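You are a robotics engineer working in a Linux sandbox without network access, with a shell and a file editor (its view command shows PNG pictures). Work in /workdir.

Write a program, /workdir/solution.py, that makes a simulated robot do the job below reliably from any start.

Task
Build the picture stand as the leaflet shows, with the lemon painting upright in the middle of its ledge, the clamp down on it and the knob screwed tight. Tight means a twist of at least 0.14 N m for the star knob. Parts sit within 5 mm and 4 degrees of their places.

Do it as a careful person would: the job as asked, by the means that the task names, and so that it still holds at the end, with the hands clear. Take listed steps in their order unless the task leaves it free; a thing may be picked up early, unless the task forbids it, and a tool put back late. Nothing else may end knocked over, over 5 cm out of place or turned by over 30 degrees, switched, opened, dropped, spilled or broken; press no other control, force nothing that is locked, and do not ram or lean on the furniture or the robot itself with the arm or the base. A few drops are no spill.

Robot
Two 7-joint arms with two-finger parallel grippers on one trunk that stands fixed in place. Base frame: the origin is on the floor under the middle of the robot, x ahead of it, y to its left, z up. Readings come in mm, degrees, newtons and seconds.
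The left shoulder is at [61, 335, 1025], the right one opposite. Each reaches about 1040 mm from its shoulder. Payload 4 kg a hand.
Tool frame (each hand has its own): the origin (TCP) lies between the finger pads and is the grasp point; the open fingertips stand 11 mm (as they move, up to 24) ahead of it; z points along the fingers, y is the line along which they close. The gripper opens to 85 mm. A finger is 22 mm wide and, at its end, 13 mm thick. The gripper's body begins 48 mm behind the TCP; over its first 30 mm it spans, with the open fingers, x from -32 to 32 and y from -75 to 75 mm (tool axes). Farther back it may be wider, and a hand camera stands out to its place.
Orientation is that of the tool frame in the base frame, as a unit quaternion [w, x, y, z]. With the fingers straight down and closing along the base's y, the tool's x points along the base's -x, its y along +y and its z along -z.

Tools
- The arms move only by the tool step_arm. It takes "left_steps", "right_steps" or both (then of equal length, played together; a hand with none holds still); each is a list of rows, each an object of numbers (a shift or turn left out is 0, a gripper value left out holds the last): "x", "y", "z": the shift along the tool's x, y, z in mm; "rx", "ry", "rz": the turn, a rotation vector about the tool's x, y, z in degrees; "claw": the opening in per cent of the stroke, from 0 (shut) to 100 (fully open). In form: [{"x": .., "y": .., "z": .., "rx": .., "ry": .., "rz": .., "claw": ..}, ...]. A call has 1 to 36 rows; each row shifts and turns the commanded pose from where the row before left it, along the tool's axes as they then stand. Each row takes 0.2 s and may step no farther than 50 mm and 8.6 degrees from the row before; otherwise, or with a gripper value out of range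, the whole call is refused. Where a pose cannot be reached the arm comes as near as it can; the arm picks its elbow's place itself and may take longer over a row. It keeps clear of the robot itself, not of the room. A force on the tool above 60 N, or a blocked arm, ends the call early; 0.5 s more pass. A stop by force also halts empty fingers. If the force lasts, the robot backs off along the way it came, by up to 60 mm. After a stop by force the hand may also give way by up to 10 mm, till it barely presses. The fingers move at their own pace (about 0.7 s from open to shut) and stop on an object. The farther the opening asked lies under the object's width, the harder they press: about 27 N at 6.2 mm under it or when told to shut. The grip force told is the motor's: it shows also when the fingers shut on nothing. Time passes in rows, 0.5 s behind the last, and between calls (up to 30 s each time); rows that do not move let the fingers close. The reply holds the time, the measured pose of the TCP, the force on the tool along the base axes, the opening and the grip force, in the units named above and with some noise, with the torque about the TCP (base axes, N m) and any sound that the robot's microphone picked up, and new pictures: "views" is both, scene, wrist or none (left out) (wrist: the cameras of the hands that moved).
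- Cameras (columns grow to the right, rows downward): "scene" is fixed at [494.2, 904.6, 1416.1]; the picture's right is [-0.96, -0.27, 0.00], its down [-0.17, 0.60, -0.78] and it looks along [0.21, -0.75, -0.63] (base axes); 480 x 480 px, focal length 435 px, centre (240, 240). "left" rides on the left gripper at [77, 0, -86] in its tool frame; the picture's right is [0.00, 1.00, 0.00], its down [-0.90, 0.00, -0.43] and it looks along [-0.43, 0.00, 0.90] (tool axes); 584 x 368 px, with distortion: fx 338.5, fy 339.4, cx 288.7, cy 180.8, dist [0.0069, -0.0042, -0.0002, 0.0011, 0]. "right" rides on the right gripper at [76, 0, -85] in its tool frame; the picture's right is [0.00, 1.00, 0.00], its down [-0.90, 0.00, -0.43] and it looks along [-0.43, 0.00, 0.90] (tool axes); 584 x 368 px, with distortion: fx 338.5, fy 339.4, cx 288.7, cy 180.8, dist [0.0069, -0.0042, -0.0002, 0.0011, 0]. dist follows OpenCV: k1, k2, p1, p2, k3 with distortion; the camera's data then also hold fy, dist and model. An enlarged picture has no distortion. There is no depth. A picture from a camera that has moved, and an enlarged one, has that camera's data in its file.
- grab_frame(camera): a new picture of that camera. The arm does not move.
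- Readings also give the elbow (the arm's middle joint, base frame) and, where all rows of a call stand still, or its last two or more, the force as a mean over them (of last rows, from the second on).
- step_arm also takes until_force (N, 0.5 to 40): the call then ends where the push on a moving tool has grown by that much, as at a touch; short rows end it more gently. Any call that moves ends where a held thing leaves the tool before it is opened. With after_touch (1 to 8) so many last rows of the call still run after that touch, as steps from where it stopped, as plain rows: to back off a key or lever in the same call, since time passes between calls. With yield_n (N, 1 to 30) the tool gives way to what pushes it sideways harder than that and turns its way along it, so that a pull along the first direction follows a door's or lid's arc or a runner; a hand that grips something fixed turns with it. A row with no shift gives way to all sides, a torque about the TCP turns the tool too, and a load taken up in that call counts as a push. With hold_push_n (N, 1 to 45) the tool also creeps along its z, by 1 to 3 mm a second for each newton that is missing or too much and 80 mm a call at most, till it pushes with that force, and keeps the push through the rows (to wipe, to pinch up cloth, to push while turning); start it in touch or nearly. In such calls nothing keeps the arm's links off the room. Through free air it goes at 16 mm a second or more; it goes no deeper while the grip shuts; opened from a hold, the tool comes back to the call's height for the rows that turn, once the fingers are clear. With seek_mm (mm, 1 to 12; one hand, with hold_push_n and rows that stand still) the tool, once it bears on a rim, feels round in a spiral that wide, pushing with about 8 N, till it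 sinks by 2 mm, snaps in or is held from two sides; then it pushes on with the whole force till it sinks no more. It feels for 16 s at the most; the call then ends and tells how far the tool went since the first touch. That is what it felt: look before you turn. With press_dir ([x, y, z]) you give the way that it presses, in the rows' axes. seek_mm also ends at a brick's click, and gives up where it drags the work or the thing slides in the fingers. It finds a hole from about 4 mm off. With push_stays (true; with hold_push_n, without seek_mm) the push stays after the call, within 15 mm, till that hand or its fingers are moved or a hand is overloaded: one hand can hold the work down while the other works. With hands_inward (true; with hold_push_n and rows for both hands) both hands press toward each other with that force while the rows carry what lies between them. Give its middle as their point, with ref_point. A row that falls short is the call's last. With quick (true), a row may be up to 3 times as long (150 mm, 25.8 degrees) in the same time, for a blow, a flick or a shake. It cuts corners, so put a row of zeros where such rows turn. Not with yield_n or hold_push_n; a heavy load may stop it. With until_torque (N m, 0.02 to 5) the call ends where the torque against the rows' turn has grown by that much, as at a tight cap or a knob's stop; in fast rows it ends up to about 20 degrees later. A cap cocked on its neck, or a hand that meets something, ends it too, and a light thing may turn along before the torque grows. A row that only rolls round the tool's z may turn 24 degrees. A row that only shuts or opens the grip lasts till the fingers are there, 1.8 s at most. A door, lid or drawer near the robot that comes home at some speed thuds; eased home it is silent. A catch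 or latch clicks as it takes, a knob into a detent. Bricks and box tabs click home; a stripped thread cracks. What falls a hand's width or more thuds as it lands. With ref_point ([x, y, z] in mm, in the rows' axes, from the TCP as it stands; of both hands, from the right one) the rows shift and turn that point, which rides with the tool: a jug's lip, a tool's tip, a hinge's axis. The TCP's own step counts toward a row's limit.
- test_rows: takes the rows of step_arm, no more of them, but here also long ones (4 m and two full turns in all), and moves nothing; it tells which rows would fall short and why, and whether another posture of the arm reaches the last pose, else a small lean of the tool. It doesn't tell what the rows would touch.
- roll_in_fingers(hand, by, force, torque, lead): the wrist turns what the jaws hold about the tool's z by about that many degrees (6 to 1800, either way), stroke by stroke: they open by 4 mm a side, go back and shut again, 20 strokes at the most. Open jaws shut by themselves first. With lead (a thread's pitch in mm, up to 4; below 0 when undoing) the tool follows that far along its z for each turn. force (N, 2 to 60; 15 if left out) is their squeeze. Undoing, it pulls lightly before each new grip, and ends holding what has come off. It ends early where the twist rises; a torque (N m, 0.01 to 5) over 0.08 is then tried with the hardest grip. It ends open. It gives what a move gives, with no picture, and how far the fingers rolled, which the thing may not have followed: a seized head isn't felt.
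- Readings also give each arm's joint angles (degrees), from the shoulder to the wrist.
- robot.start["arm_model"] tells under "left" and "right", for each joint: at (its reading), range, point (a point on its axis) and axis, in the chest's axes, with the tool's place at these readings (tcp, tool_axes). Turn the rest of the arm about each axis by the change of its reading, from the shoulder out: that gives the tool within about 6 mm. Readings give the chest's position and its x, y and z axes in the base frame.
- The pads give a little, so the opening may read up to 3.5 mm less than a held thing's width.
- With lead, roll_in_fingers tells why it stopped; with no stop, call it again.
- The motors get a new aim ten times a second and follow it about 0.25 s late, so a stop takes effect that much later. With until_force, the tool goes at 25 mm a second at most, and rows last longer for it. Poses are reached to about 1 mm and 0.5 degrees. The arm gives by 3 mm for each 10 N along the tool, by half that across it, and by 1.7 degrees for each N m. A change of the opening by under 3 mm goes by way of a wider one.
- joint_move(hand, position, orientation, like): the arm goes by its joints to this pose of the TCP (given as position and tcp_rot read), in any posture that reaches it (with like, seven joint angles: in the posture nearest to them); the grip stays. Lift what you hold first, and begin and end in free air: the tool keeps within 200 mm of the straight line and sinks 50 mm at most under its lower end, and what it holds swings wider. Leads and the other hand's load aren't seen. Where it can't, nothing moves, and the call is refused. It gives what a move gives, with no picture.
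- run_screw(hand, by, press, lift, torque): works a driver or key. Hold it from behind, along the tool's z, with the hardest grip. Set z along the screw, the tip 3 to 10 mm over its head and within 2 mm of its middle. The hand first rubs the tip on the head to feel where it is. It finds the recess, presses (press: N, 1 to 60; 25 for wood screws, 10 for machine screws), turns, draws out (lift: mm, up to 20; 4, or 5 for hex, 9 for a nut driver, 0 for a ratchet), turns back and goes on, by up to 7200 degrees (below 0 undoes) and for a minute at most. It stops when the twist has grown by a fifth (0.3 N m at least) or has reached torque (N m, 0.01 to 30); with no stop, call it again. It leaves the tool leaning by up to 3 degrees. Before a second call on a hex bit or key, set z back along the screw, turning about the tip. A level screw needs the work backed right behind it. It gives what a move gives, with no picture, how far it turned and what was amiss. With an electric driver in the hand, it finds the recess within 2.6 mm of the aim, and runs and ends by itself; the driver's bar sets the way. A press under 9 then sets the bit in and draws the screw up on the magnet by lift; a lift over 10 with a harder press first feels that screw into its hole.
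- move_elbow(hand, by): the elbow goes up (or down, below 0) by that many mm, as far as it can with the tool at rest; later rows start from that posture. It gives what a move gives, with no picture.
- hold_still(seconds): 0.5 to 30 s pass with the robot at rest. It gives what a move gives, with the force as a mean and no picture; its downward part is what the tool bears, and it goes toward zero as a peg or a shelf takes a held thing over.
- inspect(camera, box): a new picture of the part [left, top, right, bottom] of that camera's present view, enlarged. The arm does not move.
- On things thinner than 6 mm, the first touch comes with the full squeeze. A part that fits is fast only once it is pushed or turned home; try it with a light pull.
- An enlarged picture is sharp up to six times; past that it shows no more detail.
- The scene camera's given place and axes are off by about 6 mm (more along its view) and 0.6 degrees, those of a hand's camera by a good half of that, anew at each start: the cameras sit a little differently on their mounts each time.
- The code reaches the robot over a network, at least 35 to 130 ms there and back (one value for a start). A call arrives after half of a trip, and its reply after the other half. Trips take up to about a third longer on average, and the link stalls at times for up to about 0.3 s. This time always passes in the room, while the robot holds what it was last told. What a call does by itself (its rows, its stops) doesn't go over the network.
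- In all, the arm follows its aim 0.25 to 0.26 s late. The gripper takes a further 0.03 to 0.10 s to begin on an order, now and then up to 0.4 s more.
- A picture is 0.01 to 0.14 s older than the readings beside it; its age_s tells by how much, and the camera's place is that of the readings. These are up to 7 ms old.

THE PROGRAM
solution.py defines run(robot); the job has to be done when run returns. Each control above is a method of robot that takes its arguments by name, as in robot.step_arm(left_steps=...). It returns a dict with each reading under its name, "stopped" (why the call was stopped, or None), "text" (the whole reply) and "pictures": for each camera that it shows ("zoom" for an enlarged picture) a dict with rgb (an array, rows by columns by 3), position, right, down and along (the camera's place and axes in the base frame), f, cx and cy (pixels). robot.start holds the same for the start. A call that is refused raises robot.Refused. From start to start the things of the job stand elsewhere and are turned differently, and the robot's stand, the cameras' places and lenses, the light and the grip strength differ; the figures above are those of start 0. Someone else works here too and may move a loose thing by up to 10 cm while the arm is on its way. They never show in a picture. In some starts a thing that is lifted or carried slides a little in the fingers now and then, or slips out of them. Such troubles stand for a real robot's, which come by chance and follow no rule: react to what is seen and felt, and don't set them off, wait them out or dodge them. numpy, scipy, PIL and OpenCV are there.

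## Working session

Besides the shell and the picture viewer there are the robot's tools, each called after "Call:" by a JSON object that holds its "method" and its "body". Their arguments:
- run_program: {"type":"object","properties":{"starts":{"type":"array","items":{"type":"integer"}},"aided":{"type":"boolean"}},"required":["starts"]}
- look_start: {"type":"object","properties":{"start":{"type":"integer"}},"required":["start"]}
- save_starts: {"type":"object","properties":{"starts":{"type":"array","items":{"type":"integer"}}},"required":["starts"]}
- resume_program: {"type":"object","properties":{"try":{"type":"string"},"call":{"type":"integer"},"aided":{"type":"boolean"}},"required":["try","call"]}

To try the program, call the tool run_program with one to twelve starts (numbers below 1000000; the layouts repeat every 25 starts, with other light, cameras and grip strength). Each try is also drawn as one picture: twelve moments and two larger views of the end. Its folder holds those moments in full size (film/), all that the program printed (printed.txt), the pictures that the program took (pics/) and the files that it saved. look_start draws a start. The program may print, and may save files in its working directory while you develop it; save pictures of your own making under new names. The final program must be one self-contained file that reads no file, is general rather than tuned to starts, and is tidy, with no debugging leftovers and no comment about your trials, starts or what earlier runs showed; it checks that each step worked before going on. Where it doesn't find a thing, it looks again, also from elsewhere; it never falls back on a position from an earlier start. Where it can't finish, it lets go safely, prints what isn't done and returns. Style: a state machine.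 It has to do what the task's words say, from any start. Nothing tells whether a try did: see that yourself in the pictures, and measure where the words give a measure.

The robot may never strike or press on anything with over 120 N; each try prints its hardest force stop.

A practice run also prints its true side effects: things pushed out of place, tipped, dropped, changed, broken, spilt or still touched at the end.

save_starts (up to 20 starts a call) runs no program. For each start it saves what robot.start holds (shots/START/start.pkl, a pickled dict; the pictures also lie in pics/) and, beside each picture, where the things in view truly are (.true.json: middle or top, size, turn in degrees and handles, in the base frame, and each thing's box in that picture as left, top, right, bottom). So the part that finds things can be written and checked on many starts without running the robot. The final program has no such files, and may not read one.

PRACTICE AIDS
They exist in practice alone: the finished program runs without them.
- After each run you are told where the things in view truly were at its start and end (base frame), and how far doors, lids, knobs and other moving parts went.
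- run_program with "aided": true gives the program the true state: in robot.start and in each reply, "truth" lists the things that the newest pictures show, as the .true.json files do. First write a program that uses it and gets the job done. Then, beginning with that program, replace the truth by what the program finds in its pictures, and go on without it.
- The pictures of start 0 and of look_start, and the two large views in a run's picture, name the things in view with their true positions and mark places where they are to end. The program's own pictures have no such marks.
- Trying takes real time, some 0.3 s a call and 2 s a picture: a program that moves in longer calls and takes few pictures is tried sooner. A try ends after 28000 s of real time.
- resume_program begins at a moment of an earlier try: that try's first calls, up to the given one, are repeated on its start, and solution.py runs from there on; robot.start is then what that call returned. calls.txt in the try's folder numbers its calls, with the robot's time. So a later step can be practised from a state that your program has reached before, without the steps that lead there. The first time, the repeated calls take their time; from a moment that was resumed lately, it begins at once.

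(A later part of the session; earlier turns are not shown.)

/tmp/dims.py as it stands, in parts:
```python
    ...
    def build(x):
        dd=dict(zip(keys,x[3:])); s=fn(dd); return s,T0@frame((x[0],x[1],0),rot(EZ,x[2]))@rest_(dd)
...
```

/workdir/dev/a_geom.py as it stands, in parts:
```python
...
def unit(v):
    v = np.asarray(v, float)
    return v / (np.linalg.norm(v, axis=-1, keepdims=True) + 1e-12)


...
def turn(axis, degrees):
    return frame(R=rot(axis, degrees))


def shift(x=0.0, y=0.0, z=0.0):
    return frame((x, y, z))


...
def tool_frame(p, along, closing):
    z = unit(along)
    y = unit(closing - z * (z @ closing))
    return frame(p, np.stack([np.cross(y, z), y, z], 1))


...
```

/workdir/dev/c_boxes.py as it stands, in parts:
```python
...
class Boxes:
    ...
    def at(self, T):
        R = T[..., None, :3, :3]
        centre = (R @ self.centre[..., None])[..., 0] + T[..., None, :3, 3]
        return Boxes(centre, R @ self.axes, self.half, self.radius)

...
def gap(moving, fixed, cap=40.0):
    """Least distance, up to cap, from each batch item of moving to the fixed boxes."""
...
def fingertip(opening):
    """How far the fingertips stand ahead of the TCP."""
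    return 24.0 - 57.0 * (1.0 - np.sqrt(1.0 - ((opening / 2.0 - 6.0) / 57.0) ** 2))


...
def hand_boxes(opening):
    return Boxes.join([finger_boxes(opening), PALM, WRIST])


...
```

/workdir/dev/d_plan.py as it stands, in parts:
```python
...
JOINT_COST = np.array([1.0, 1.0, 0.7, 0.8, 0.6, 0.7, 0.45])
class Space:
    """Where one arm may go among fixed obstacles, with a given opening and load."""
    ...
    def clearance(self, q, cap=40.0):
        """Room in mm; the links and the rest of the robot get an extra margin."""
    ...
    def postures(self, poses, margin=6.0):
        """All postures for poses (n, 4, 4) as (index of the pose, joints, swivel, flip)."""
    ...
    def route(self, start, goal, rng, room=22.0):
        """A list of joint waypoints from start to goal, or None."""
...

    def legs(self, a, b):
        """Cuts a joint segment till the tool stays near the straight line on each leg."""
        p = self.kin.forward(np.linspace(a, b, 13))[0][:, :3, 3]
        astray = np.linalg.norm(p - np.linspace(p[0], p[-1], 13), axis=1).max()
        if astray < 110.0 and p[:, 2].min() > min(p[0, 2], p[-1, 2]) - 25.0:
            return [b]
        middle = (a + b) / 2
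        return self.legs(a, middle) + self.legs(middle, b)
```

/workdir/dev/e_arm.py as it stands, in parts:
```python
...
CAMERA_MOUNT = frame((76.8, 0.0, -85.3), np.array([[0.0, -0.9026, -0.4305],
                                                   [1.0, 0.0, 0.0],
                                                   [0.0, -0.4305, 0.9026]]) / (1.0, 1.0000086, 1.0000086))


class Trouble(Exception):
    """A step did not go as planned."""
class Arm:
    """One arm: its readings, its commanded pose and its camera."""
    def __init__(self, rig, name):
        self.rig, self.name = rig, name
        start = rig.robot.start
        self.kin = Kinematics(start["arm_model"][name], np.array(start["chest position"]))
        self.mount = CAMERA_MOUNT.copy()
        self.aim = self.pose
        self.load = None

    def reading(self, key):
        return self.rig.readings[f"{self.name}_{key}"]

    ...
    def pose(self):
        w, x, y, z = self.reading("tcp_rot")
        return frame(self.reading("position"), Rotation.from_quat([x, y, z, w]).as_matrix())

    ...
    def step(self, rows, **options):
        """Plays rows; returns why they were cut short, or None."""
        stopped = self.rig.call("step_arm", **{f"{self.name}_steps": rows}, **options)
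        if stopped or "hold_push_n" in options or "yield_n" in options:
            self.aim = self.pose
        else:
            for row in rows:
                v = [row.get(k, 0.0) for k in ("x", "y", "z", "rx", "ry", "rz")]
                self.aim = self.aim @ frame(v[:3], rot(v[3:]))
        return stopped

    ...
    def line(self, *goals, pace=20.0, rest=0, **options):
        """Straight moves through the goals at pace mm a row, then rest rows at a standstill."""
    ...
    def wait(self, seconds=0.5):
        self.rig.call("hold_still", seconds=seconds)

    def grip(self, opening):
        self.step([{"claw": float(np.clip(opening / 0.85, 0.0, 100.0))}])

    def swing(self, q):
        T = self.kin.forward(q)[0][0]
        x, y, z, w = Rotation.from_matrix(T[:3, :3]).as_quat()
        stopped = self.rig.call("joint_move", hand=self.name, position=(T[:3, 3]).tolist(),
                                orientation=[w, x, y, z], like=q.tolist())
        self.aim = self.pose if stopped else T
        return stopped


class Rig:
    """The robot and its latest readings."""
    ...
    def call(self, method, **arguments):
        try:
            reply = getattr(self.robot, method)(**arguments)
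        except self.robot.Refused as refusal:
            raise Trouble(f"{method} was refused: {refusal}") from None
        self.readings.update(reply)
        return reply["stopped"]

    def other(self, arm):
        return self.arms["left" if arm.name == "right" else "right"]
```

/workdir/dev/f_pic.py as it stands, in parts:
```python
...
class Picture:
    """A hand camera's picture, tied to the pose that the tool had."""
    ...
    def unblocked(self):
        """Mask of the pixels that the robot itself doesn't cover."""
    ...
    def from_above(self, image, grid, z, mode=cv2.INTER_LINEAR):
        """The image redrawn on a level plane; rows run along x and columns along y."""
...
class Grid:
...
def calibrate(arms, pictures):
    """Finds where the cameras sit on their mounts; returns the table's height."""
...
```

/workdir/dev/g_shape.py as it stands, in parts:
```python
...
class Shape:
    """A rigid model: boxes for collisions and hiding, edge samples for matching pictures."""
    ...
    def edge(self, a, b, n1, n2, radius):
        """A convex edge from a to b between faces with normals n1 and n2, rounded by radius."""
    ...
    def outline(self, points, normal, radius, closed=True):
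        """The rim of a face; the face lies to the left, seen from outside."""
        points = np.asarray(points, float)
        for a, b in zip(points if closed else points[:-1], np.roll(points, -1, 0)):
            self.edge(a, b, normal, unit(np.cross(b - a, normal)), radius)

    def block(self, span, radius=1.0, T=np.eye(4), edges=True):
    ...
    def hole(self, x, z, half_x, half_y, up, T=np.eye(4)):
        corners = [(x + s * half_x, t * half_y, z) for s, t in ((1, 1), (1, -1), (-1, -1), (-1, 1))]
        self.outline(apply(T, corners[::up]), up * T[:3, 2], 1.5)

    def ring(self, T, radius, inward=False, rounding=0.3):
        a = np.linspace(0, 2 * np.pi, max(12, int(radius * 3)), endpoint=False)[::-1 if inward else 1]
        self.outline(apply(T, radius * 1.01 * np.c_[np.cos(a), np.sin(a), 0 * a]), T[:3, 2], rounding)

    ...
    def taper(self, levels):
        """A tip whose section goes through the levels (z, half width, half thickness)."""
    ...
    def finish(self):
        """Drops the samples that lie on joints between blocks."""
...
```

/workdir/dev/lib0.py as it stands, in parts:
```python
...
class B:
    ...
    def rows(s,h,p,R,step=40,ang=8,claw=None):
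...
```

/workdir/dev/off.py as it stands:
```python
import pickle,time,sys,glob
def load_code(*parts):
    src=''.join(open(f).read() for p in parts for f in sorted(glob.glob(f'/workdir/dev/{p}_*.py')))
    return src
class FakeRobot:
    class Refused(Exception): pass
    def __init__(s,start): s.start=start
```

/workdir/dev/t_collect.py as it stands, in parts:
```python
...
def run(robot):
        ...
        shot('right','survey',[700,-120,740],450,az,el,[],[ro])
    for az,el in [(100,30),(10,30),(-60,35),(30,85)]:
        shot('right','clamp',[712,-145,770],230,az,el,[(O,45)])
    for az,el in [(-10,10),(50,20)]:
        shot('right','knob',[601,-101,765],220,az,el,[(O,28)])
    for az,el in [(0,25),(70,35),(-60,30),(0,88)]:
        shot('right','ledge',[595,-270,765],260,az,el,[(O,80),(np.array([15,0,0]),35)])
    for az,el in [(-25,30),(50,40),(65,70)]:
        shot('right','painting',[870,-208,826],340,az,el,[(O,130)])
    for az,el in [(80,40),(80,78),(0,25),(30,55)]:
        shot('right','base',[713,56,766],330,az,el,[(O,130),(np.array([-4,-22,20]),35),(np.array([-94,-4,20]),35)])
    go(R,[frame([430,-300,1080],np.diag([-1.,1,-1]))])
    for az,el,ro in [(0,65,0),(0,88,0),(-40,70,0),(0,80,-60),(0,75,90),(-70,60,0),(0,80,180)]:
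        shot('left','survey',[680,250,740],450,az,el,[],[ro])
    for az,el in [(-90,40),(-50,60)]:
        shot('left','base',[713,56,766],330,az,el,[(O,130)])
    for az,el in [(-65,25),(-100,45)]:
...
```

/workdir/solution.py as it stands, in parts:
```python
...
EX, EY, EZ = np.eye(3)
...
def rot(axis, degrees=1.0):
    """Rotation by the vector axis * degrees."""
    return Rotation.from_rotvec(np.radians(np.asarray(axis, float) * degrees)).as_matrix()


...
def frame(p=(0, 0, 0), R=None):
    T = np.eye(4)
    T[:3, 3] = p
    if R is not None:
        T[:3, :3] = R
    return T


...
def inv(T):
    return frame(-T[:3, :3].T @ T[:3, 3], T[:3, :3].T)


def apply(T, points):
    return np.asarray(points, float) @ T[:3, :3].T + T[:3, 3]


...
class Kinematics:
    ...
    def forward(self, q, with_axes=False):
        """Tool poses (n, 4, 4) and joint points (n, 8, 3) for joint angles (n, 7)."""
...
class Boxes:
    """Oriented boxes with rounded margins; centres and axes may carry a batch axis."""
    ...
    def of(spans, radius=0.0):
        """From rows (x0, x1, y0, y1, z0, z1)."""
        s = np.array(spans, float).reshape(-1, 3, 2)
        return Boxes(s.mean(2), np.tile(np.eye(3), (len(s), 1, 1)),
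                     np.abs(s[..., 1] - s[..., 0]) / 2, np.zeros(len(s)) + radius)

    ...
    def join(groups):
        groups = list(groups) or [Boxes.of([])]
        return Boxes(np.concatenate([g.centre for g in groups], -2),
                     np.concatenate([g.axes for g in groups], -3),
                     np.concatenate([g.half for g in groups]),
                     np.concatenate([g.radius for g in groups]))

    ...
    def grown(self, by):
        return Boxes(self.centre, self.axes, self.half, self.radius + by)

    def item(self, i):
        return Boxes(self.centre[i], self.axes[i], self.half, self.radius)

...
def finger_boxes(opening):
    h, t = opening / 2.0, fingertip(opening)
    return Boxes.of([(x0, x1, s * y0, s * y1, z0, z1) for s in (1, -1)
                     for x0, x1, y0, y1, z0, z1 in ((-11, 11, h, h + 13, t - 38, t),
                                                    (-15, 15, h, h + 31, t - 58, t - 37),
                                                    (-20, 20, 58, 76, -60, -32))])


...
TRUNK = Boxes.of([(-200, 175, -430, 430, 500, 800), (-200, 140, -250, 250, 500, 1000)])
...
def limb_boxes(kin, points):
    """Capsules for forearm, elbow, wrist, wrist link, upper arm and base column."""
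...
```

View /tmp/mast.png

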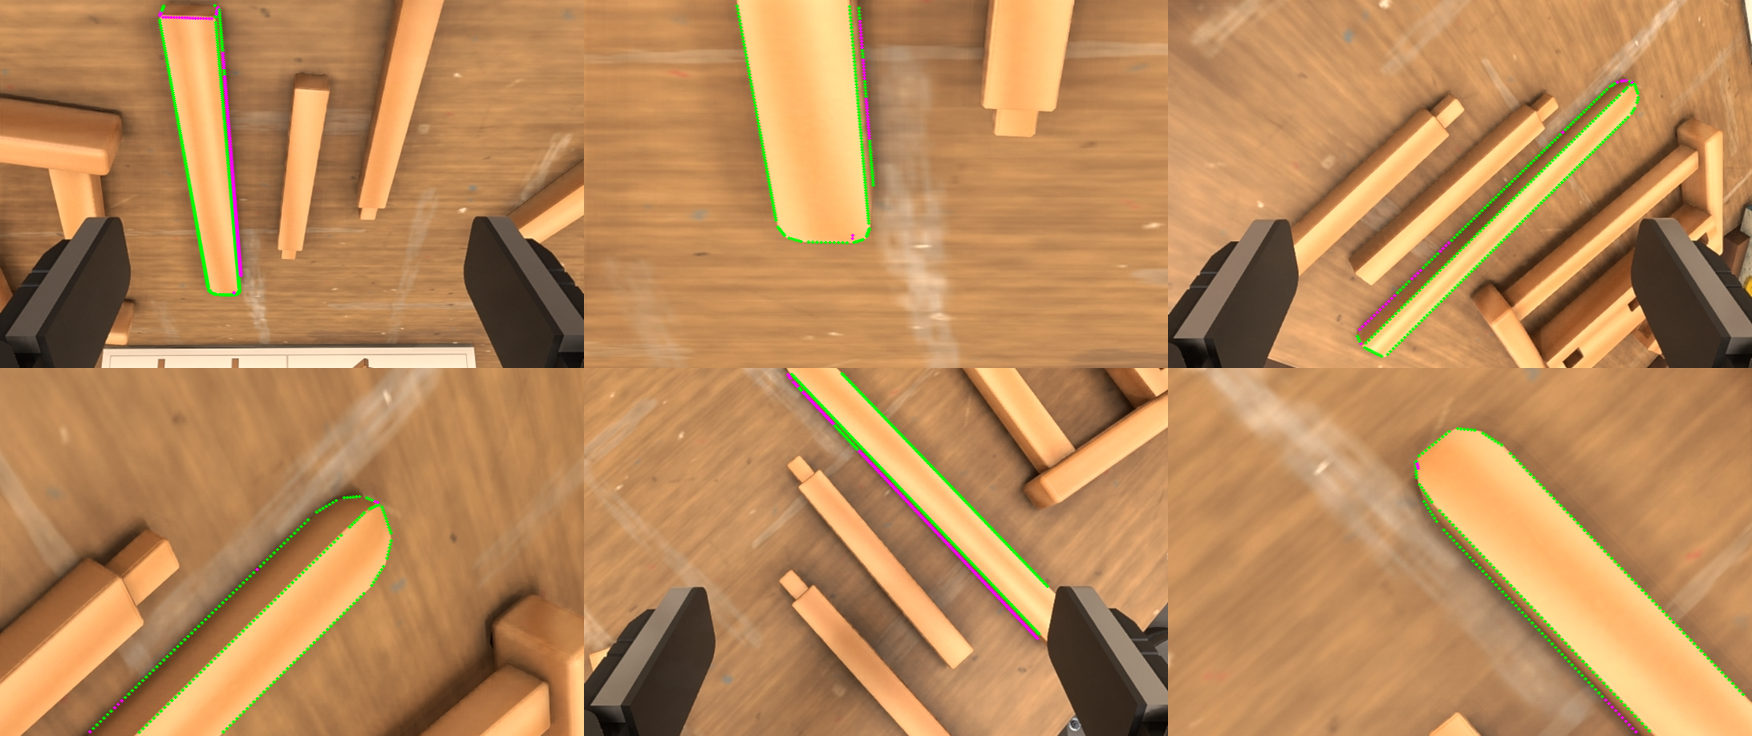

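```bash
cd /workdir; cat > dev/h_parts.py <<'E'
BEAM = shift(0.0, -22.5, 46.0) @ turn(EX, -12.0)
MORTISE = 28.0
MAST_TOP = 290.0 - MORTISE
POST_SPACING = 90.0
INSERT = shift(0.0, -17.0, 36.0) @ turn(EX, 90.0)
STAR = (29.0, 42.7)


def base_shape():
    s = Shape()
    for k in (1, -1):
        s.block((k * 114.2, k * 135.8, -102.3, 102.3, 0, 38), 3.0)
    s.block((-117, 117, 62.3, 87.5, 9.5, 29), 3.0)
    s.block((-114, 114, -30, 22, -33.8, 0), T=BEAM)
    s.hole(0, 0, 14.0, 7.0, 1, BEAM)
    for k in (1, -1):
        s.hole(k * POST_SPACING, 0, 10.0, 8.0, 1, BEAM)
    return s.finish()


def mast_shape():
    s = Shape()
    s.block((-14, 14, -7, 7, 0, 273.5))
    s.taper([(273.5, 14, 7), (283.3, 12.3, 5.4), (290, 7.5, 3.5)])
    s.rows = s.rows[np.abs(s.rows[:, 2] - 272.5) > 0.01]
    return s.finish()


def post_shape():
    s = Shape()
    s.block((-10, 10, -8, 8, 0, 163))
    s.block((-6, 6, -5, 5, 163, 181))
    return s.finish()


def ledge_shape():
    s = Shape()
    s.block((-110, 110, -44, -9.2, 0, 13))
    s.block((-110, 110, -44, -35, 12.99, 21))
    s.block((-26, 26, -13.9, 16.7, 0, 36))
    s.hole(0, 36, 14.45, 7.4, 1)
    s.hole(0, 0, 14.45, 7.4, -1)
    return s.finish()


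def rail_shape():
    s = Shape()
    s.block((-110, 110, -14, 14, 0, 18))
    for z, up in ((18, 1), (0, -1)):
        s.hole(0, z, 14.45, 7.45, up)
        for k in (1, -1):
            s.hole(k * POST_SPACING, z, 6.45, 5.4, up)
    return s.finish()


def painting_shape():
    s = Shape()
    s.block((-100, 100, -8.6, 8.6, 0, 160), 0.6)
    return s.finish()


def clamp_shape():
    s = Shape()
    s.block((-25, 25, -16.5, 16.4, 0, 54))
    s.block((-25, 25, -42.4, -16.5, 0, 9))
    s.block((-25, 25, -42.4, -33.3, -8, 0))
    s.hole(0, 54, 14.5, 7.35, 1)
    s.hole(0, 0, 14.5, 7.35, -1)
    s.ring(INSERT, 5.4)
    s.ring(INSERT, 3.2, True)
    return s.finish()


def knob_shape():
    s = Shape()
    s.rod(3.0, 0, 12.5)
    s.rod(7.0, 12.5, STAR[0])
    s.ring(shift(z=12.5) @ turn(EX, 180), 7.0, rounding=0.45)
    a = np.radians(np.arange(12) * 30.0)
    star = np.tile([15.6, 12.1], 6)[:, None] * np.c_[np.cos(a), np.sin(a), 0 * a]
    s.outline(star + STAR[1] * EZ, EZ, 1.0)
    s.outline(star[::-1] + STAR[0] * EZ, -EZ, 1.0)
    for k in range(0, 12, 2):
        s.edge(star[k] + STAR[0] * EZ, star[k] + STAR[1] * EZ, unit(np.cross(star[k] - star[k - 1], EZ)),
               unit(np.cross(star[k + 1] - star[k], EZ)), 2.0)
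    for k in range(3):
        s.block((-7, 7, -12, 12, *STAR), T=turn(EZ, 60 * k), edges=False)
    return s.finish()


def rest_shape():
    s = Shape()
    for k in (1, -1):
        s.block((-60, 60, k * 9.2, k * 35, 0, 22))
    s.block((-60, 60, -9.2, 9.2, 0, 5.7), edges=False)
    return s.finish()


def block_shape():
    s = Shape()
    s.block((-30, 30, -30, 30, 0, 19))
    s.ring(shift(z=19), 3.6, True)
    return s.finish()


class Grip:
    """Tool poses, in a part's frame, that close on two opposite faces of a box of it."""

    def __init__(self, shape, span, axis, anchors, cost, T=np.eye(4),
                 depths=(1.0, 3.0, 5.0, 9.0, 14.0), angles=np.arange(0.0, 360.0, 15.0)):
        low, high = np.array(span, float).reshape(3, 2).T
        self.width = high[axis] - low[axis]
        closing, tip = np.eye(3)[axis], fingertip(self.width)
        turns = np.array([tool_frame((0, 0, 0), rot(closing, a) @ np.roll(closing, 1), side * closing)
                          for a in angles for side in (1, -1)])
        t, a, d = (g.ravel() for g in np.meshgrid(range(len(turns)), range(len(anchors)), depths))
        poses = turns[t]
        poses[:, :3, 3] = np.array(anchors, float)[a] + poses[:, :3, 2] * (d - tip)[:, None]
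        pad = np.array([(x, 0, tip - z, 1) for x in np.linspace(-9, 9, 5) for z in np.linspace(1.5, 34.5, 12)])
        spots = (poses @ pad.T)[:, :3].transpose(0, 2, 1)
        area = 13.2 * ((spots > low) & (spots < high)).all(2).sum(1)
        poses = T @ poses
        room = np.minimum(*(gap(hand_boxes(self.width + 12.0).at(poses @ shift(z=-back)), shape.boxes, 10.0)
                            for back in (0.0, 20.0)))
        keep = (area > 110.0) & (room > 2.5)
        self.poses = poses[keep]
        self.cost = (50.0 * np.maximum(0.0, 1.0 - area / 330.0) + np.broadcast_to(cost, len(anchors))[a])[keep]


def stick_grips(shape, half_x, half_y, length, best):
    heights = np.arange(55.0, length - 20.0, 15.0)
    span, anchors = (-half_x, half_x, -half_y, half_y, 0, length), heights[:, None] * EZ
    return [Grip(shape, span, axis, anchors, 0.15 * np.abs(heights - best) + 10.0 * axis) for axis in (0, 1)]


def base_grips(shape):
    places = np.arange(-80.0, 81.0, 20.0)
    return [Grip(shape, (-114, 114, -30, 22, -34, 0), 1, [(x, -4, -17) for x in places],
                 0.4 * np.abs(places), BEAM, depths=(3.0, 7.0, 11.0))]


def ledge_grips(shape):
    places = np.array([-95.0, -75.0, -55.0, 55.0, 75.0, 95.0])
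    sleeve = [(0, y, z) for y in (-6, 0, 6) for z in (18, 24, 29)]
    return [Grip(shape, (-26, 26, -13.9, 16.7, 0, 36), 0, sleeve, 0.0, depths=(3.0, 8.0, 13.0)),
            Grip(shape, (-110, 110, -44, -9.2, 0, 13), 1, [(x, -26.6, 6.5) for x in places], 0.3 * np.abs(places)),
            Grip(shape, (-110, 110, -44, -35, 0, 21), 2, [(x, -30, 10.5) for x in places], 0.4 * np.abs(places))]


def rail_grips(shape):
    places = np.arange(-90.0, 91.0, 15.0)
    return [Grip(shape, (-110, 110, -14, 14, 0, 18), axis, [(x, 0, 9) for x in places],
                 0.15 * np.abs(places), depths=(-2.0, 1.0, 3.0, 5.0, 7.0, 11.0)) for axis in (1, 2)]


def painting_grips(shape):
    rim = [(x, 0, z) for x in np.arange(-90.0, 91.0, 15.0) for z in (8, 152)]
    rim += [(x, 0, z) for x in (-92, 92) for z in np.arange(20.0, 141.0, 20.0)]
    return [Grip(shape, (-100, 100, -8.6, 8.6, 0, 160), 1, rim, [0.25 * abs(x) for x, _, _ in rim],
                 depths=(3.0, 7.0, 12.0))]


def clamp_grips(shape):
    span, depths = (-25, 25, -16.5, 16.4, 0, 54), (3.0, 8.0, 13.0)
    return [Grip(shape, span, 0, [(0, 0, z) for z in (18, 27, 36)], (2.0, 0.0, 2.0), depths=depths),
            Grip(shape, span, 1, [(x, 0, 34) for x in (-10, 0, 10)], 15.0, depths=depths),
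            Grip(shape, span, 2, [(x, 0, 27) for x in (-10, 0, 10)], 15.0, depths=depths)]


def knob_grips(shape):
    span = (-9, 9, -13.5, 13.5, *STAR)
    return [Grip(shape, span, 1, [(0, 0, 36)], 0.0, turn(EZ, a), depths=(2.0, 6.0)) for a in (0, 60, 120)]


class Part:
    """A thing on the table: its model, its place in the stand and what is known of it."""

    def __init__(self, name, shape, grips=None, seat=None, entry=0.0, twins=()):
        self.name, self.shape, self.seat, self.entry = name, shape, seat, entry
        self.grips = grips(shape) if grips else []
        self.twins = [np.eye(4), *twins]
        self.pose = None
        self.hold = None
        self.fitted = False

    def boxes(self):
        return self.shape.boxes.at(self.pose)


def make_parts():
    """The parts by name; a seat is given in the beam's frame, an entry as the lift above the seat."""
    half_turn = [turn(EZ, 180)]
    overturned = [shift(z=18) @ turn(axis, 180) for axis in (EX, EY)]
    clamp_seat = shift(z=173.0)
    parts = [Part("base", base_shape(), base_grips),
             Part("mast", mast_shape(), lambda s: stick_grips(s, 14, 7, 273, 100),
                  shift(z=-MORTISE), MORTISE, half_turn)]
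    parts += [Part(f"{side} post", post_shape(), lambda s: stick_grips(s, 10, 8, 163, 85),
                   shift(x, 0, -MORTISE), MORTISE, half_turn)
              for side, x in (("right", POST_SPACING), ("left", -POST_SPACING))]
    parts += [Part("ledge", ledge_shape(), ledge_grips, shift(), MAST_TOP),
              Part("rail", rail_shape(), rail_grips, shift(z=163.0 - MORTISE), 127.0, half_turn + overturned),
              Part("painting", painting_shape(), painting_grips, shift(0, -24.0, 13.0), 23.0),
              Part("clamp", clamp_shape(), clamp_grips, clamp_seat, MAST_TOP - 173.0),
              Part("knob", knob_shape(), knob_grips, clamp_seat @ INSERT, 0.0,
                   [turn(EZ, a) for a in range(60, 360, 60)]),
              Part("rest", rest_shape()), Part("block", block_shape())]
    return {part.name: part for part in parts}


E
cat > /tmp/t1.py <<'E'
exec(open('/workdir/dev/off.py').read()); exec(load_code(*'abcdefgh'))
t=time.time(); P=make_parts(); print(time.time()-t)
for p in P.values(): print(p.name,len(p.shape.rows),[(g.width,len(g.poses)) for g in p.grips])
E
python3 /tmp/t1.py; cat tab.py; cat shots/1/pics/000_scene.true.json | head -30
```

```text
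1.7125680446624756
base 2832 [(np.float64(52.0), 574)]
mast 872 [(np.float64(28.0), 2058), (np.float64(14.0), 1962)]
right post 614 [(np.float64(20.0), 1058), (np.float64(16.0), 1036)]
left post 614 [(np.float64(20.0), 1058), (np.float64(16.0), 1036)]
ledge 1200 [(np.float64(52.0), 608), (np.float64(34.8), 1014), (np.float64(21.0), 624)]
rail 956 [(np.float64(28.0), 2612), (np.float64(18.0), 2504)]
painting 1012 [(np.float64(17.2), 2456)]
clamp 694 [(np.float64(50.0), 414), (np.float64(32.9), 266), (np.float64(54.0), 282)]
knob 320 [(np.float64(27.0), 96), (np.float64(27.0), 96), (np.float64(27.0), 96)]
rest 724 []
block 384 []
import json,glob,pickle,numpy as np
for s in range(12):
    T={}
    for c in ['scene','left','right']:
        for t in json.load(open(f'shots/{s}/pics/000_{c}.true.json'))['things']:
            T[(t['name'],tuple(t['centre']))]=t
    st=pickle.load(open(f'shots/{s}/start.pkl','rb'))
    print('---',s,st['chest position'],st['left_position'],st['right_position'],st['pictures']['scene']['position'])
    print('; '.join(f"{t['name'].split()[-1]} {[int(x) for x in t['centre']]} {t['yaw']:.0f}" + (f" t{t['tilt']}" if t['tilt'] not in (0,90) else '') for t in sorted(T.values(),key=lambda t:t['name'])))
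    if s<3: print([(t['name'],t['size']) for t in T.values()])
{"time_s": 0.0, "things": [{"name": "stand base", "centre": [690.0, 91.0, 766.0], "size": [272.0, 205.0, 52.0], "yaw": -26.0, "tilt": 0, "foot_top_z": [740.0, 792.0], "box": [168, 186, 300, 286]}, {"name": "long mast", "centre": [695.0, 286.0, 747.0], "size": [28.0, 14.0, 290.0], "yaw": -85.0, "tilt": 90, "foot_top_z": [740.0, 754.0], "box": [134, 268, 258, 311]}, {"name": "side post", "centre": [640.0, 341.0, 748.0], "size": [20.0, 16.0, 181.0], "yaw": -88.0, "tilt": 90, "foot_top_z": [740.0, 756.0], "box": [164, 298, 246, 333]}, {"name": "side post", "centre": [637.0, 435.0, 748.0], "size": [20.0, 16.0, 181.0], "yaw": -101.0, "tilt": 90, "foot_top_z": [740.0, 756.0], "box": [147, 325, 223, 379]}, {"name": "canvas ledge", "centre": [596.0, -228.0, 758.0], "size": [220.0, 61.0, 36.0], "yaw": -84.0, "tilt": 0, "foot_top_z": [740.0, 776.0], "box": [294, 155, 324, 202]}, {"name": "top rail", "centre": [638.0, 534.0, 749.0], "size": [220.0, 28.0, 18.0], "yaw": -4.0, "tilt": 0, "foot_top_z": [740.0, 758.0], "box": [102, 360, 212, 431]}, {"name": "lemon painting", "centre": [828.0, -186.0, 826.0], "size": [200.0, 17.0, 160.0], "yaw": -87.0, "tilt": 0, "foot_top_z": [746.0, 906.0], "box": [211, 103, 243, 185]}, {"name": "canvas clamp", "centre": [695.0, -134.0, 769.0], "size": [50.0, 62.0, 59.0], "yaw": -34.0, "tilt": 0, "foot_top_z": [740.0, 799.0], "box": [250, 164, 278, 195]}, {"name": "star knob", "centre": [713.0, -346.0, 761.0], "size": [27.0, 30.0, 43.0], "yaw": 102.0, "tilt": 0, "foot_top_z": [740.0, 783.0], "box": [278, 137, 288, 151]}, {"name": "knob block", "centre": [695.0, -245.0, 749.0], "size": [60.0, 60.0, 19.0], "yaw": -90.0, "tilt": 0, "foot_top_z": [740.0, 759.0], "box": [266, 156, 289, 175]}, {"name":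 "painting rest", "centre": [828.0, -186.0, 751.0], "size": [120.0, 70.0, 22.0], "yaw": -87.0, "tilt": 0, "foot_top_z": [740.0, 762.0], "box": [210, 153, 246, 181]}]}
```

```bash
cd /workdir; cat > dev/k_cell.py <<'E'
# ---------------------------------------------------------- the work place

SURVEY = {"right": (((730, -190), 10, 75, 0), ((700, -300), 0, 70, 60), ((800, -200), 10, 62, 120),
                    ((680, -40), 35, 72, 180), ((700, -100), 20, 80, 90)),
          "left": (((700, 200), -10, 75, 0), ((680, 40), -35, 70, -60), ((760, 330), 0, 65, -120),
                   ((700, 500), 15, 72, 180), ((690, 380), 0, 80, -90))}


def views(target, distance, azimuth, elevation, rolls):
    """Tool poses whose camera looks at the target, a little above the fingers in its picture."""
    z, x = rot(EZ, azimuth) @ rot(EY, elevation) @ EX, rot(EZ, azimuth) @ EY
    camera = frame(np.asarray(target) - distance * z, np.stack([x, np.cross(z, x), z], 1))
    return np.array([camera @ turn(EZ, roll) @ turn(EX, -5.0) @ inv(CAMERA_MOUNT) for roll in rolls])


class Room:
    """The table and what bounds it; cautious until it has been seen."""

    def __init__(self):
        self.table, self.front, self.wall = TABLE_HEIGHT, 440.0, -450.0
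        self.leaflet = (900.0, -80.0, 700.0)
        self.clutter = 200.0

    def boxes(self):
        x, y0, y1 = self.leaflet
        top = self.table
        return Boxes.of([(self.front, 1400, -900, 1600, top - 60, top + self.clutter),
                         (-600, 1400, self.wall - 200, self.wall, 0, 2600),
                         (x, 1400, y0, y1, top, top + 90), (x + 40, 1400, y0, y1, top, top + 290),
                         (self.front, 1400, self.wall + 1260, 1600, top, top + 70)])


class Cell:
    """The robot among the things: free moves and pictures."""

    def __init__(self, robot):
        self.rig = Rig(robot)
        self.arms = list(self.rig.arms.values())
        self.room = Room()
        self.parts = make_parts()
        self.rng = np.random.default_rng(0)

    def things(self, *without):
        """Boxes of the parts that stand or lie at known places."""
        return Boxes.join(part.boxes() for part in self.parts.values()
                          if part.pose is not None and part.hold is None and part not in without)

    def obstacles(self, *without):
        return Boxes.join([self.room.boxes(), self.things(*without)])

    def space(self, arm):
        load = arm.load.shape.boxes.at(arm.load.hold) if arm.load else None
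        return Space(arm.kin, self.obstacles(), Boxes.join([TRUNK, self.rig.other(arm).boxes()]), arm.opening, load)

    def travel(self, arm, q):
        """Moves through free air to the posture q."""
        space = self.space(arm)
        for _ in range(3):
            path = space.route(arm.joints, q, self.rng)
            if path is None:
                raise Trouble(f"no free way for the {arm.name} arm")
            for leg in [leg for a, b in zip([arm.joints] + path, path) for leg in space.legs(a, b)]:
                stopped = arm.swing(leg)
                if stopped:
                    raise Trouble(f"the {arm.name} arm was stopped on its way: {stopped}")
                if np.abs(arm.joints - leg).max() > 25.0 and space.astray(arm.joints, leg):
                    break
            else:
                return
        raise Trouble(f"the {arm.name} arm does not take the posture asked for")

    def go_to_any(self, arm, poses, costs=0.0, room=25.0):
        """Travels to the best of the poses; tells whether one could be reached."""
        space = self.space(arm)
        index, q, swivel, _ = space.postures(poses, 8.0)
        cost = (np.broadcast_to(costs, len(poses))[index] + 0.25 * np.abs(swivel)
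                + 0.4 * np.linalg.norm((q - arm.joints) * JOINT_COST, axis=1))
        order = np.argsort(cost)
        for first in range(0, len(order), 300):
            batch = q[order[first:first + 300]]
            free = batch[space.clearance(batch) >= room]
            if len(free):
                self.travel(arm, free[0])
                return True
        return False

    def picture(self, arm, points=None):
        """A picture of the arm's camera, enlarged about the points if some are given."""
        arm.steady()
        robot, box = self.rig.robot, None
        if points is not None:
            c = apply(inv(arm.pose @ arm.mount), points)
            pixels = LENS[1:] + LENS[0] * c[:, :2] / np.maximum(c[:, 2:], 20.0)
            low, high = np.maximum(pixels.min(0), 0), np.minimum(pixels.max(0), PICTURE_SIZE)
            share = max(((high - low) / PICTURE_SIZE).max(), 1 / 6)
            if share < 0.85:
                corner = np.clip((low + high - share * PICTURE_SIZE) / 2, 0, (1 - share) * PICTURE_SIZE)
                box = np.r_[corner, corner + share * PICTURE_SIZE].tolist()
        if box is None:
            data = robot.grab_frame(camera=arm.name)["pictures"][arm.name]
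        else:
            data = robot.inspect(camera=arm.name, box=box)["pictures"]["zoom"]
        fingers = finger_boxes(arm.opening).at(arm.pose).grown(2.0)
        return Picture(data, arm, arm.pose[:3, 3], Boxes.join([fingers, self.rig.other(arm).boxes(False)]))

    def park(self, arm):
        """Takes the arm back from the table's middle."""
        side = 1.0 if arm.name == "left" else -1.0
        poses = [tool_frame((x, side * y, z), rot(EY, -lean) @ -EZ, rot(EZ, roll) @ EY)
                 for x, y, z in ((400, 300, 1090), (340, 270, 1150)) for lean in (0, 25) for roll in range(0, 360, 45)]
        if not self.go_to_any(arm, np.array(poses)):
            raise Trouble(f"no resting place for the {arm.name} arm")

    def survey(self, arm):
        """Pictures of the arm's side of the table from several places."""
        pictures = []
        for (x, y), azimuth, elevation, roll in SURVEY[arm.name]:
            turns = np.array([0, 20, -20, 40, -40])
            poses = np.concatenate([views((x, y, self.room.table), distance, azimuth, elevation, roll + turns)
                                    for distance in (460.0, 520.0)])
            if self.go_to_any(arm, poses, np.r_[np.abs(turns), np.abs(turns) + 15]):
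                pictures.append(self.picture(arm))
        return pictures


E
python3 - <<'E'
s=open('/workdir/dev/e_arm.py').read()
s=s.replace('''[0.0, -0.4305, 0.9026]]) / (1.0, 1.0000086, 1.0000086))
''','''[0.0, -0.4305, 0.9026]]) / (1.0, 1.0000086, 1.0000086))
LENS = np.array([338.5, 289.0, 181.0])
PICTURE_SIZE = np.array([584.0, 368.0])
''')
s=s.replace('''        self.load = None

''','''        self.load = None
        self.moving = False

''',1)
s=s.replace('''    def boxes(self):
        limbs = limb_boxes(self.kin, self.kin.forward(self.joints)[1]).item(0)
        return Boxes.join([limbs, hand_boxes(self.opening).at(self.pose)])
''','''    def boxes(self, with_load=True):
        groups = [limb_boxes(self.kin, self.kin.forward(self.joints)[1]).item(0),
                  hand_boxes(self.opening).at(self.pose)]
        if self.load and with_load:
            groups.append(self.load.shape.boxes.at(self.pose @ self.load.hold))
        return Boxes.join(groups)
''')
s=s.replace('''        stopped = self.rig.call("step_arm", **{f"{self.name}_steps": rows}, **options)
''','''        stopped = self.rig.call("step_arm", **{f"{self.name}_steps": rows}, **options)
        self.moving = bool(stopped) or any(set(row) - {"claw"} for row in rows[-2:])
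''')
s=s.replace('''    def grip(self, opening):''','''    def steady(self):
        if self.moving:
            self.wait(0.8)
            self.moving = False

    def grip(self, opening):''')
s=s.replace('''        self.aim = self.pose if stopped else T
''','''        self.aim, self.moving = self.pose if stopped else T, True
''')
open('/workdir/dev/e_arm.py','w').write(s)
s=open('/workdir/dev/d_plan.py').read()
s=s.replace('''    def legs(self, a, b):''','''    def astray(self, q, wanted):
        """Whether posture q differs from the wanted one by more than a roll of joints in line."""
        points = self.kin.forward(np.array([q, wanted]))[1]
        return np.linalg.norm(points[0] - points[1], axis=1).max() > 90.0 or np.abs(q - wanted).max() > 90.0

    def legs(self, a, b):''')
open('/workdir/dev/d_plan.py','w').write(s)
E
cat > dev/t_survey.py <<'E'
import pickle,time
np.set_printoptions(precision=2,suppress=True,linewidth=170)
def run(robot):
    log=[]
    init=Picture.__init__
    def rec(self,data,arm,position,blockers):
        log.append(dict(data=data,h=arm.name,position=position,blockers=vars(blockers))); init(self,data,arm,position,blockers)
    Picture.__init__=rec
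    sw=Arm.swing
    def swing(self,q):
        r=sw(self,q); print(self.name,round(self.rig.readings['t'],1),q.round(),(self.joints-q).round(),r); return r
    Arm.swing=swing
    c=Cell(robot); L,R=c.arms; pics=[]
    try:
        c.park(L); pics+=c.survey(R); c.park(R); pics+=c.survey(L)
        calibrate(c.arms,pics)
    except Trouble as e: print('TROUBLE',e)
    print(len(pics))
    pickle.dump(dict(log=log,start=robot.start),open('log.pkl','wb'))
E
cat > build.sh <<'E'
#!/bin/bash
# usage: build.sh letters [extra files]
cd /workdir/dev; L=$1; shift
cat $(for ((i=0;i<${#L};i++)); do ls ${L:$i:1}_*.py; done) "$@" > ../solution.py
python3 -c "import ast;ast.parse(open('/workdir/solution.py').read())"; wc -l ../solution.py
E
chmod +x build.sh; ./build.sh abcdefghik t_survey.py
```

```text
1282 ../solution.py
```

Call:
{"method": "run_program", "body": {"starts": [3,7]}}

```text
start 3: the program ran to its end; ended at 65 s after 31 calls; force stops 0; side effects: none; picture: runs/008_start3/film.png
truly, at the start (base frame, mm): stand base middle [693.0, -74.0, 766.0], turned -167.0 degrees; long mast middle [702.0, 117.0, 747.0], turned -82.0 degrees; side post middle [660.0, 188.0, 748.0], turned -96.0 degrees; side post middle [662.0, 245.0, 748.0], turned -97.0 degrees; canvas ledge middle [607.0, -433.0, 758.0], turned 99.0 degrees; top rail middle [808.0, 357.0, 749.0], turned 154.0 degrees; lemon painting middle [952.0, -272.0, 826.0], turned -85.0 degrees; canvas clamp middle [724.0, -273.0, 769.0], turned -95.0 degrees; star knob middle [575.0, -243.0, 761.0], turned -48.0 degrees
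truly, at the end (base frame, mm): stand base middle [693.0, -74.0, 766.0], turned -167.0 degrees; long mast middle [702.0, 117.0, 747.0], turned -82.0 degrees; side post middle [660.0, 188.0, 748.0], turned -96.0 degrees; side post middle [662.0, 245.0, 748.0], turned -97.0 degrees; canvas ledge middle [607.0, -433.0, 758.0], turned 99.0 degrees; top rail middle [808.0, 357.0, 749.0], turned 154.0 degrees; lemon painting middle [952.0, -272.0, 826.0], turned -85.0 degrees; canvas clamp middle [724.0, -273.0, 769.0], turned -95.0 degrees; star knob middle [575.0, -243.0, 761.0], turned -48.0 degrees; notched corner brace middle [661.0, 681.0, 750.0], turned 88.0 degrees; notched corner brace middle [595.0, 685.0, 750.0], turned -88.0 degrees; notched corner brace middle [727.0, 685.0, 750.0], turned -91.0 degrees
left 3.9 [  5.   4.  -0.  94.   0.  82. 130.] [ 4. -0.  5.  0. -1. -0.  1.] None
right 6.4 [127. -16.  78.  97.  42.  94. 137.] [ 0. -0.  0. -0.  0.  0. -0.] None
right 10.2 [ 62.   9.  39.  74.  18.  94. 150.] [-2. -0. -2. -0.  0.  0. -0.] None
right 13.8 [ -2.  35.   0.  51.  -7.  94. 163.] [-0.  0. -0.  0.  0. -0.  0.] None
right 20.2 [  1.  11.  -0. 117. -70.  15.  94.] [-2.  0. -2. -0.  1. -0. -1.] None
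right 25.4 [ 15.   9.   0. 106. -25.  30.  38.] [ 0. -0.  0.  0. -0. -0.  0.] None
right 31.2 [  5.  41.  -0.  44. -22.  91. 106.] [-1.  0. -4. -0.  3. -1. -1.] None
right 35.9 [ 5.  4. -0. 94.  0. 82. 85.] [ 2. -0.  2.  0. -0. -0.  0.] None
left 39.4 [  2.  45.  -0.  33. -13. 105. 146.] [-0.  0. -1.  0.  1. -0. -0.] None
left 42.5 [ 10.  39.  -0.  47. -20.  93. 147.] [-1.  0. -3. -0.  2. -0. -1.] None
left 47.3 [-20.  14.   0. 103. -43.  44. 111.] [ 0. -0.  0.  0. -0.  0.  0.] None
left 55.3 [-15.   5.  -0. 111.   0.  25.  -0.] [ 3. -0.  4. -0. -1.  0.  2.] None
left 63.4 [-21.  35.  -0.  54. -23.  89. 113.] [-1.  0. -1.  0.  1. -0. -0.] None
table -0.8669359633782797 0.2929495602853181 [ 1.96 -0.58 -5.48 -0.16 -0.08 -0.11  2.4   0.13 -6.12  0.09 -0.34 -0.14 -0.  ]
9

start 7: the program ran to its end; ended at 55 s after 29 calls; force stops 0; side effects: none; picture: runs/008_start7/film.png
truly, at the start (base frame, mm): stand base middle [727.0, 139.0, 766.0], turned -175.0 degrees; long mast middle [719.0, 322.0, 747.0], turned -95.0 degrees; side post middle [662.0, 382.0, 748.0], turned -92.0 degrees; side post middle [736.0, 471.0, 748.0], turned -122.0 degrees; canvas ledge middle [572.0, -116.0, 758.0], turned -90.0 degrees; top rail middle [808.0, 595.0, 749.0], turned 6.0 degrees; lemon painting middle [840.0, -158.0, 826.0], turned -123.0 degrees; canvas clamp middle [675.0, -68.0, 769.0], turned 164.0 degrees; star knob middle [727.0, -292.0, 761.0], turned 158.0 degrees; knob block middle [695.0, -195.0, 749.0], turned -90.0 degrees
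truly, at the end (base frame, mm): stand base middle [727.0, 139.0, 766.0], turned -175.0 degrees; long mast middle [719.0, 322.0, 747.0], turned -95.0 degrees; side post middle [662.0, 382.0, 748.0], turned -92.0 degrees; side post middle [736.0, 471.0, 748.0], turned -122.0 degrees; canvas ledge middle [572.0, -116.0, 758.0], turned -90.0 degrees; top rail middle [808.0, 595.0, 749.0], turned 6.0 degrees; lemon painting middle [840.0, -158.0, 826.0], turned -123.0 degrees; canvas clamp middle [675.0, -68.0, 769.0], turned 164.0 degrees; star knob middle [727.0, -292.0, 761.0], turned 158.0 degrees
left 3.7 [  5.   4.   0.  94.  -0.  82. 130.] [-7.  0. -7. -0.  1. -0. -1.] None
right 6.1 [ -2.  35.   0.  51.  -7.  94. 163.] [-1.  0. -3.  0.  1. -0. -1.] None
right 12.2 [  1.  11.  -0. 117. -69.  15.  94.] [-2.  0. -2.  0. -1. -0.  1.] None
right 17.2 [ 15.   9.   0. 106. -25.  30.  37.] [ 1. -0.  1.  0. -1. -0.  1.] None
right 22.8 [  5.  41.   0.  43. -22.  91. 106.] [-1.  0. -3. -0.  2. -0. -1.] None
right 27.4 [ 5.  4.  0. 94. -0. 82. 85.] [ 0. -0.  0.  0. -0.  0.  0.] None
left 30.9 [  2.  45.   0.  33. -13. 105. 146.] [-1.  0. -4. -0.  3. -0. -1.] None
left 33.6 [ 10.  39.  -0.  47. -20.  93. 147.] [-1. -0. -4. -0.  3. -1. -1.] None
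left 38.3 [-20.  14.  -0. 103. -43.  44. 111.] [ 2. -0.  2.  0. -0.  0.  0.] None
left 46.0 [-15.   5.  -0. 111.  -0.  25.   0.] [ 6. -0.  6.  0. -1.  0.  1.] None
left 53.9 [-21.  35.   0.  54. -23.  89. 113.] [-1.  0. -2. -0.  1. -0. -1.] None
table -1.0646448138081088 0.31362617218531036 [ 0.02  1.29 -1.07  0.18  0.11 -0.1   1.96 -6.49  1.32 -0.2  -0.07  0.22 -0.  ]
9
```

```bash
cd /workdir; cat >> dev/off.py <<'E'
def load_survey(path):
    D=pickle.load(open(path,'rb')); c=Cell(FakeRobot(D['start']))
    pics=[Picture(l['data'],c.rig.arms[l['h']],l['position'],Boxes(**l['blockers'])) for l in D['log']]
    return c,pics
def tile(ims,cols,out='/tmp/m.png',scale=1.0):
    h=max(i.shape[0] for i in ims);w=max(i.shape[1] for i in ims)
    ims=[np.pad(i,((0,h-i.shape[0]),(0,w-i.shape[1]),(0,0))) for i in ims];ims+=[ims[0]*0]*(-len(ims)%cols)
    M=np.concatenate([np.concatenate(ims[i:i+cols],1) for i in range(0,len(ims),cols)])[...,::-1]
    cv2.imwrite(out,cv2.resize(M,None,fx=scale,fy=scale,interpolation=cv2.INTER_AREA))
E
cat > /tmp/t2.py <<'E'
exec(open('/workdir/dev/off.py').read()); exec(load_code(*'abcdefghik'))
c,pics=load_survey('runs/008_start3/log.pkl'); calibrate(c.arms,pics)
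g=Grid(350,1250,-800,900,2.5)
ims=[(p.from_above(p.rgb,g,740)*(p.from_above(p.unblocked(),g,740)[...,None]>0))[::-1,::-1].astype(np.uint8) for p in pics]
tile(ims,3,scale=.85)
E
python3 /tmp/t2.py
```

```text
table -0.8669359634075727 0.29294956028159874 [ 1.96 -0.58 -5.48 -0.16 -0.08 -0.11  2.4   0.13 -6.12  0.09 -0.34 -0.14
 -0.  ]
```

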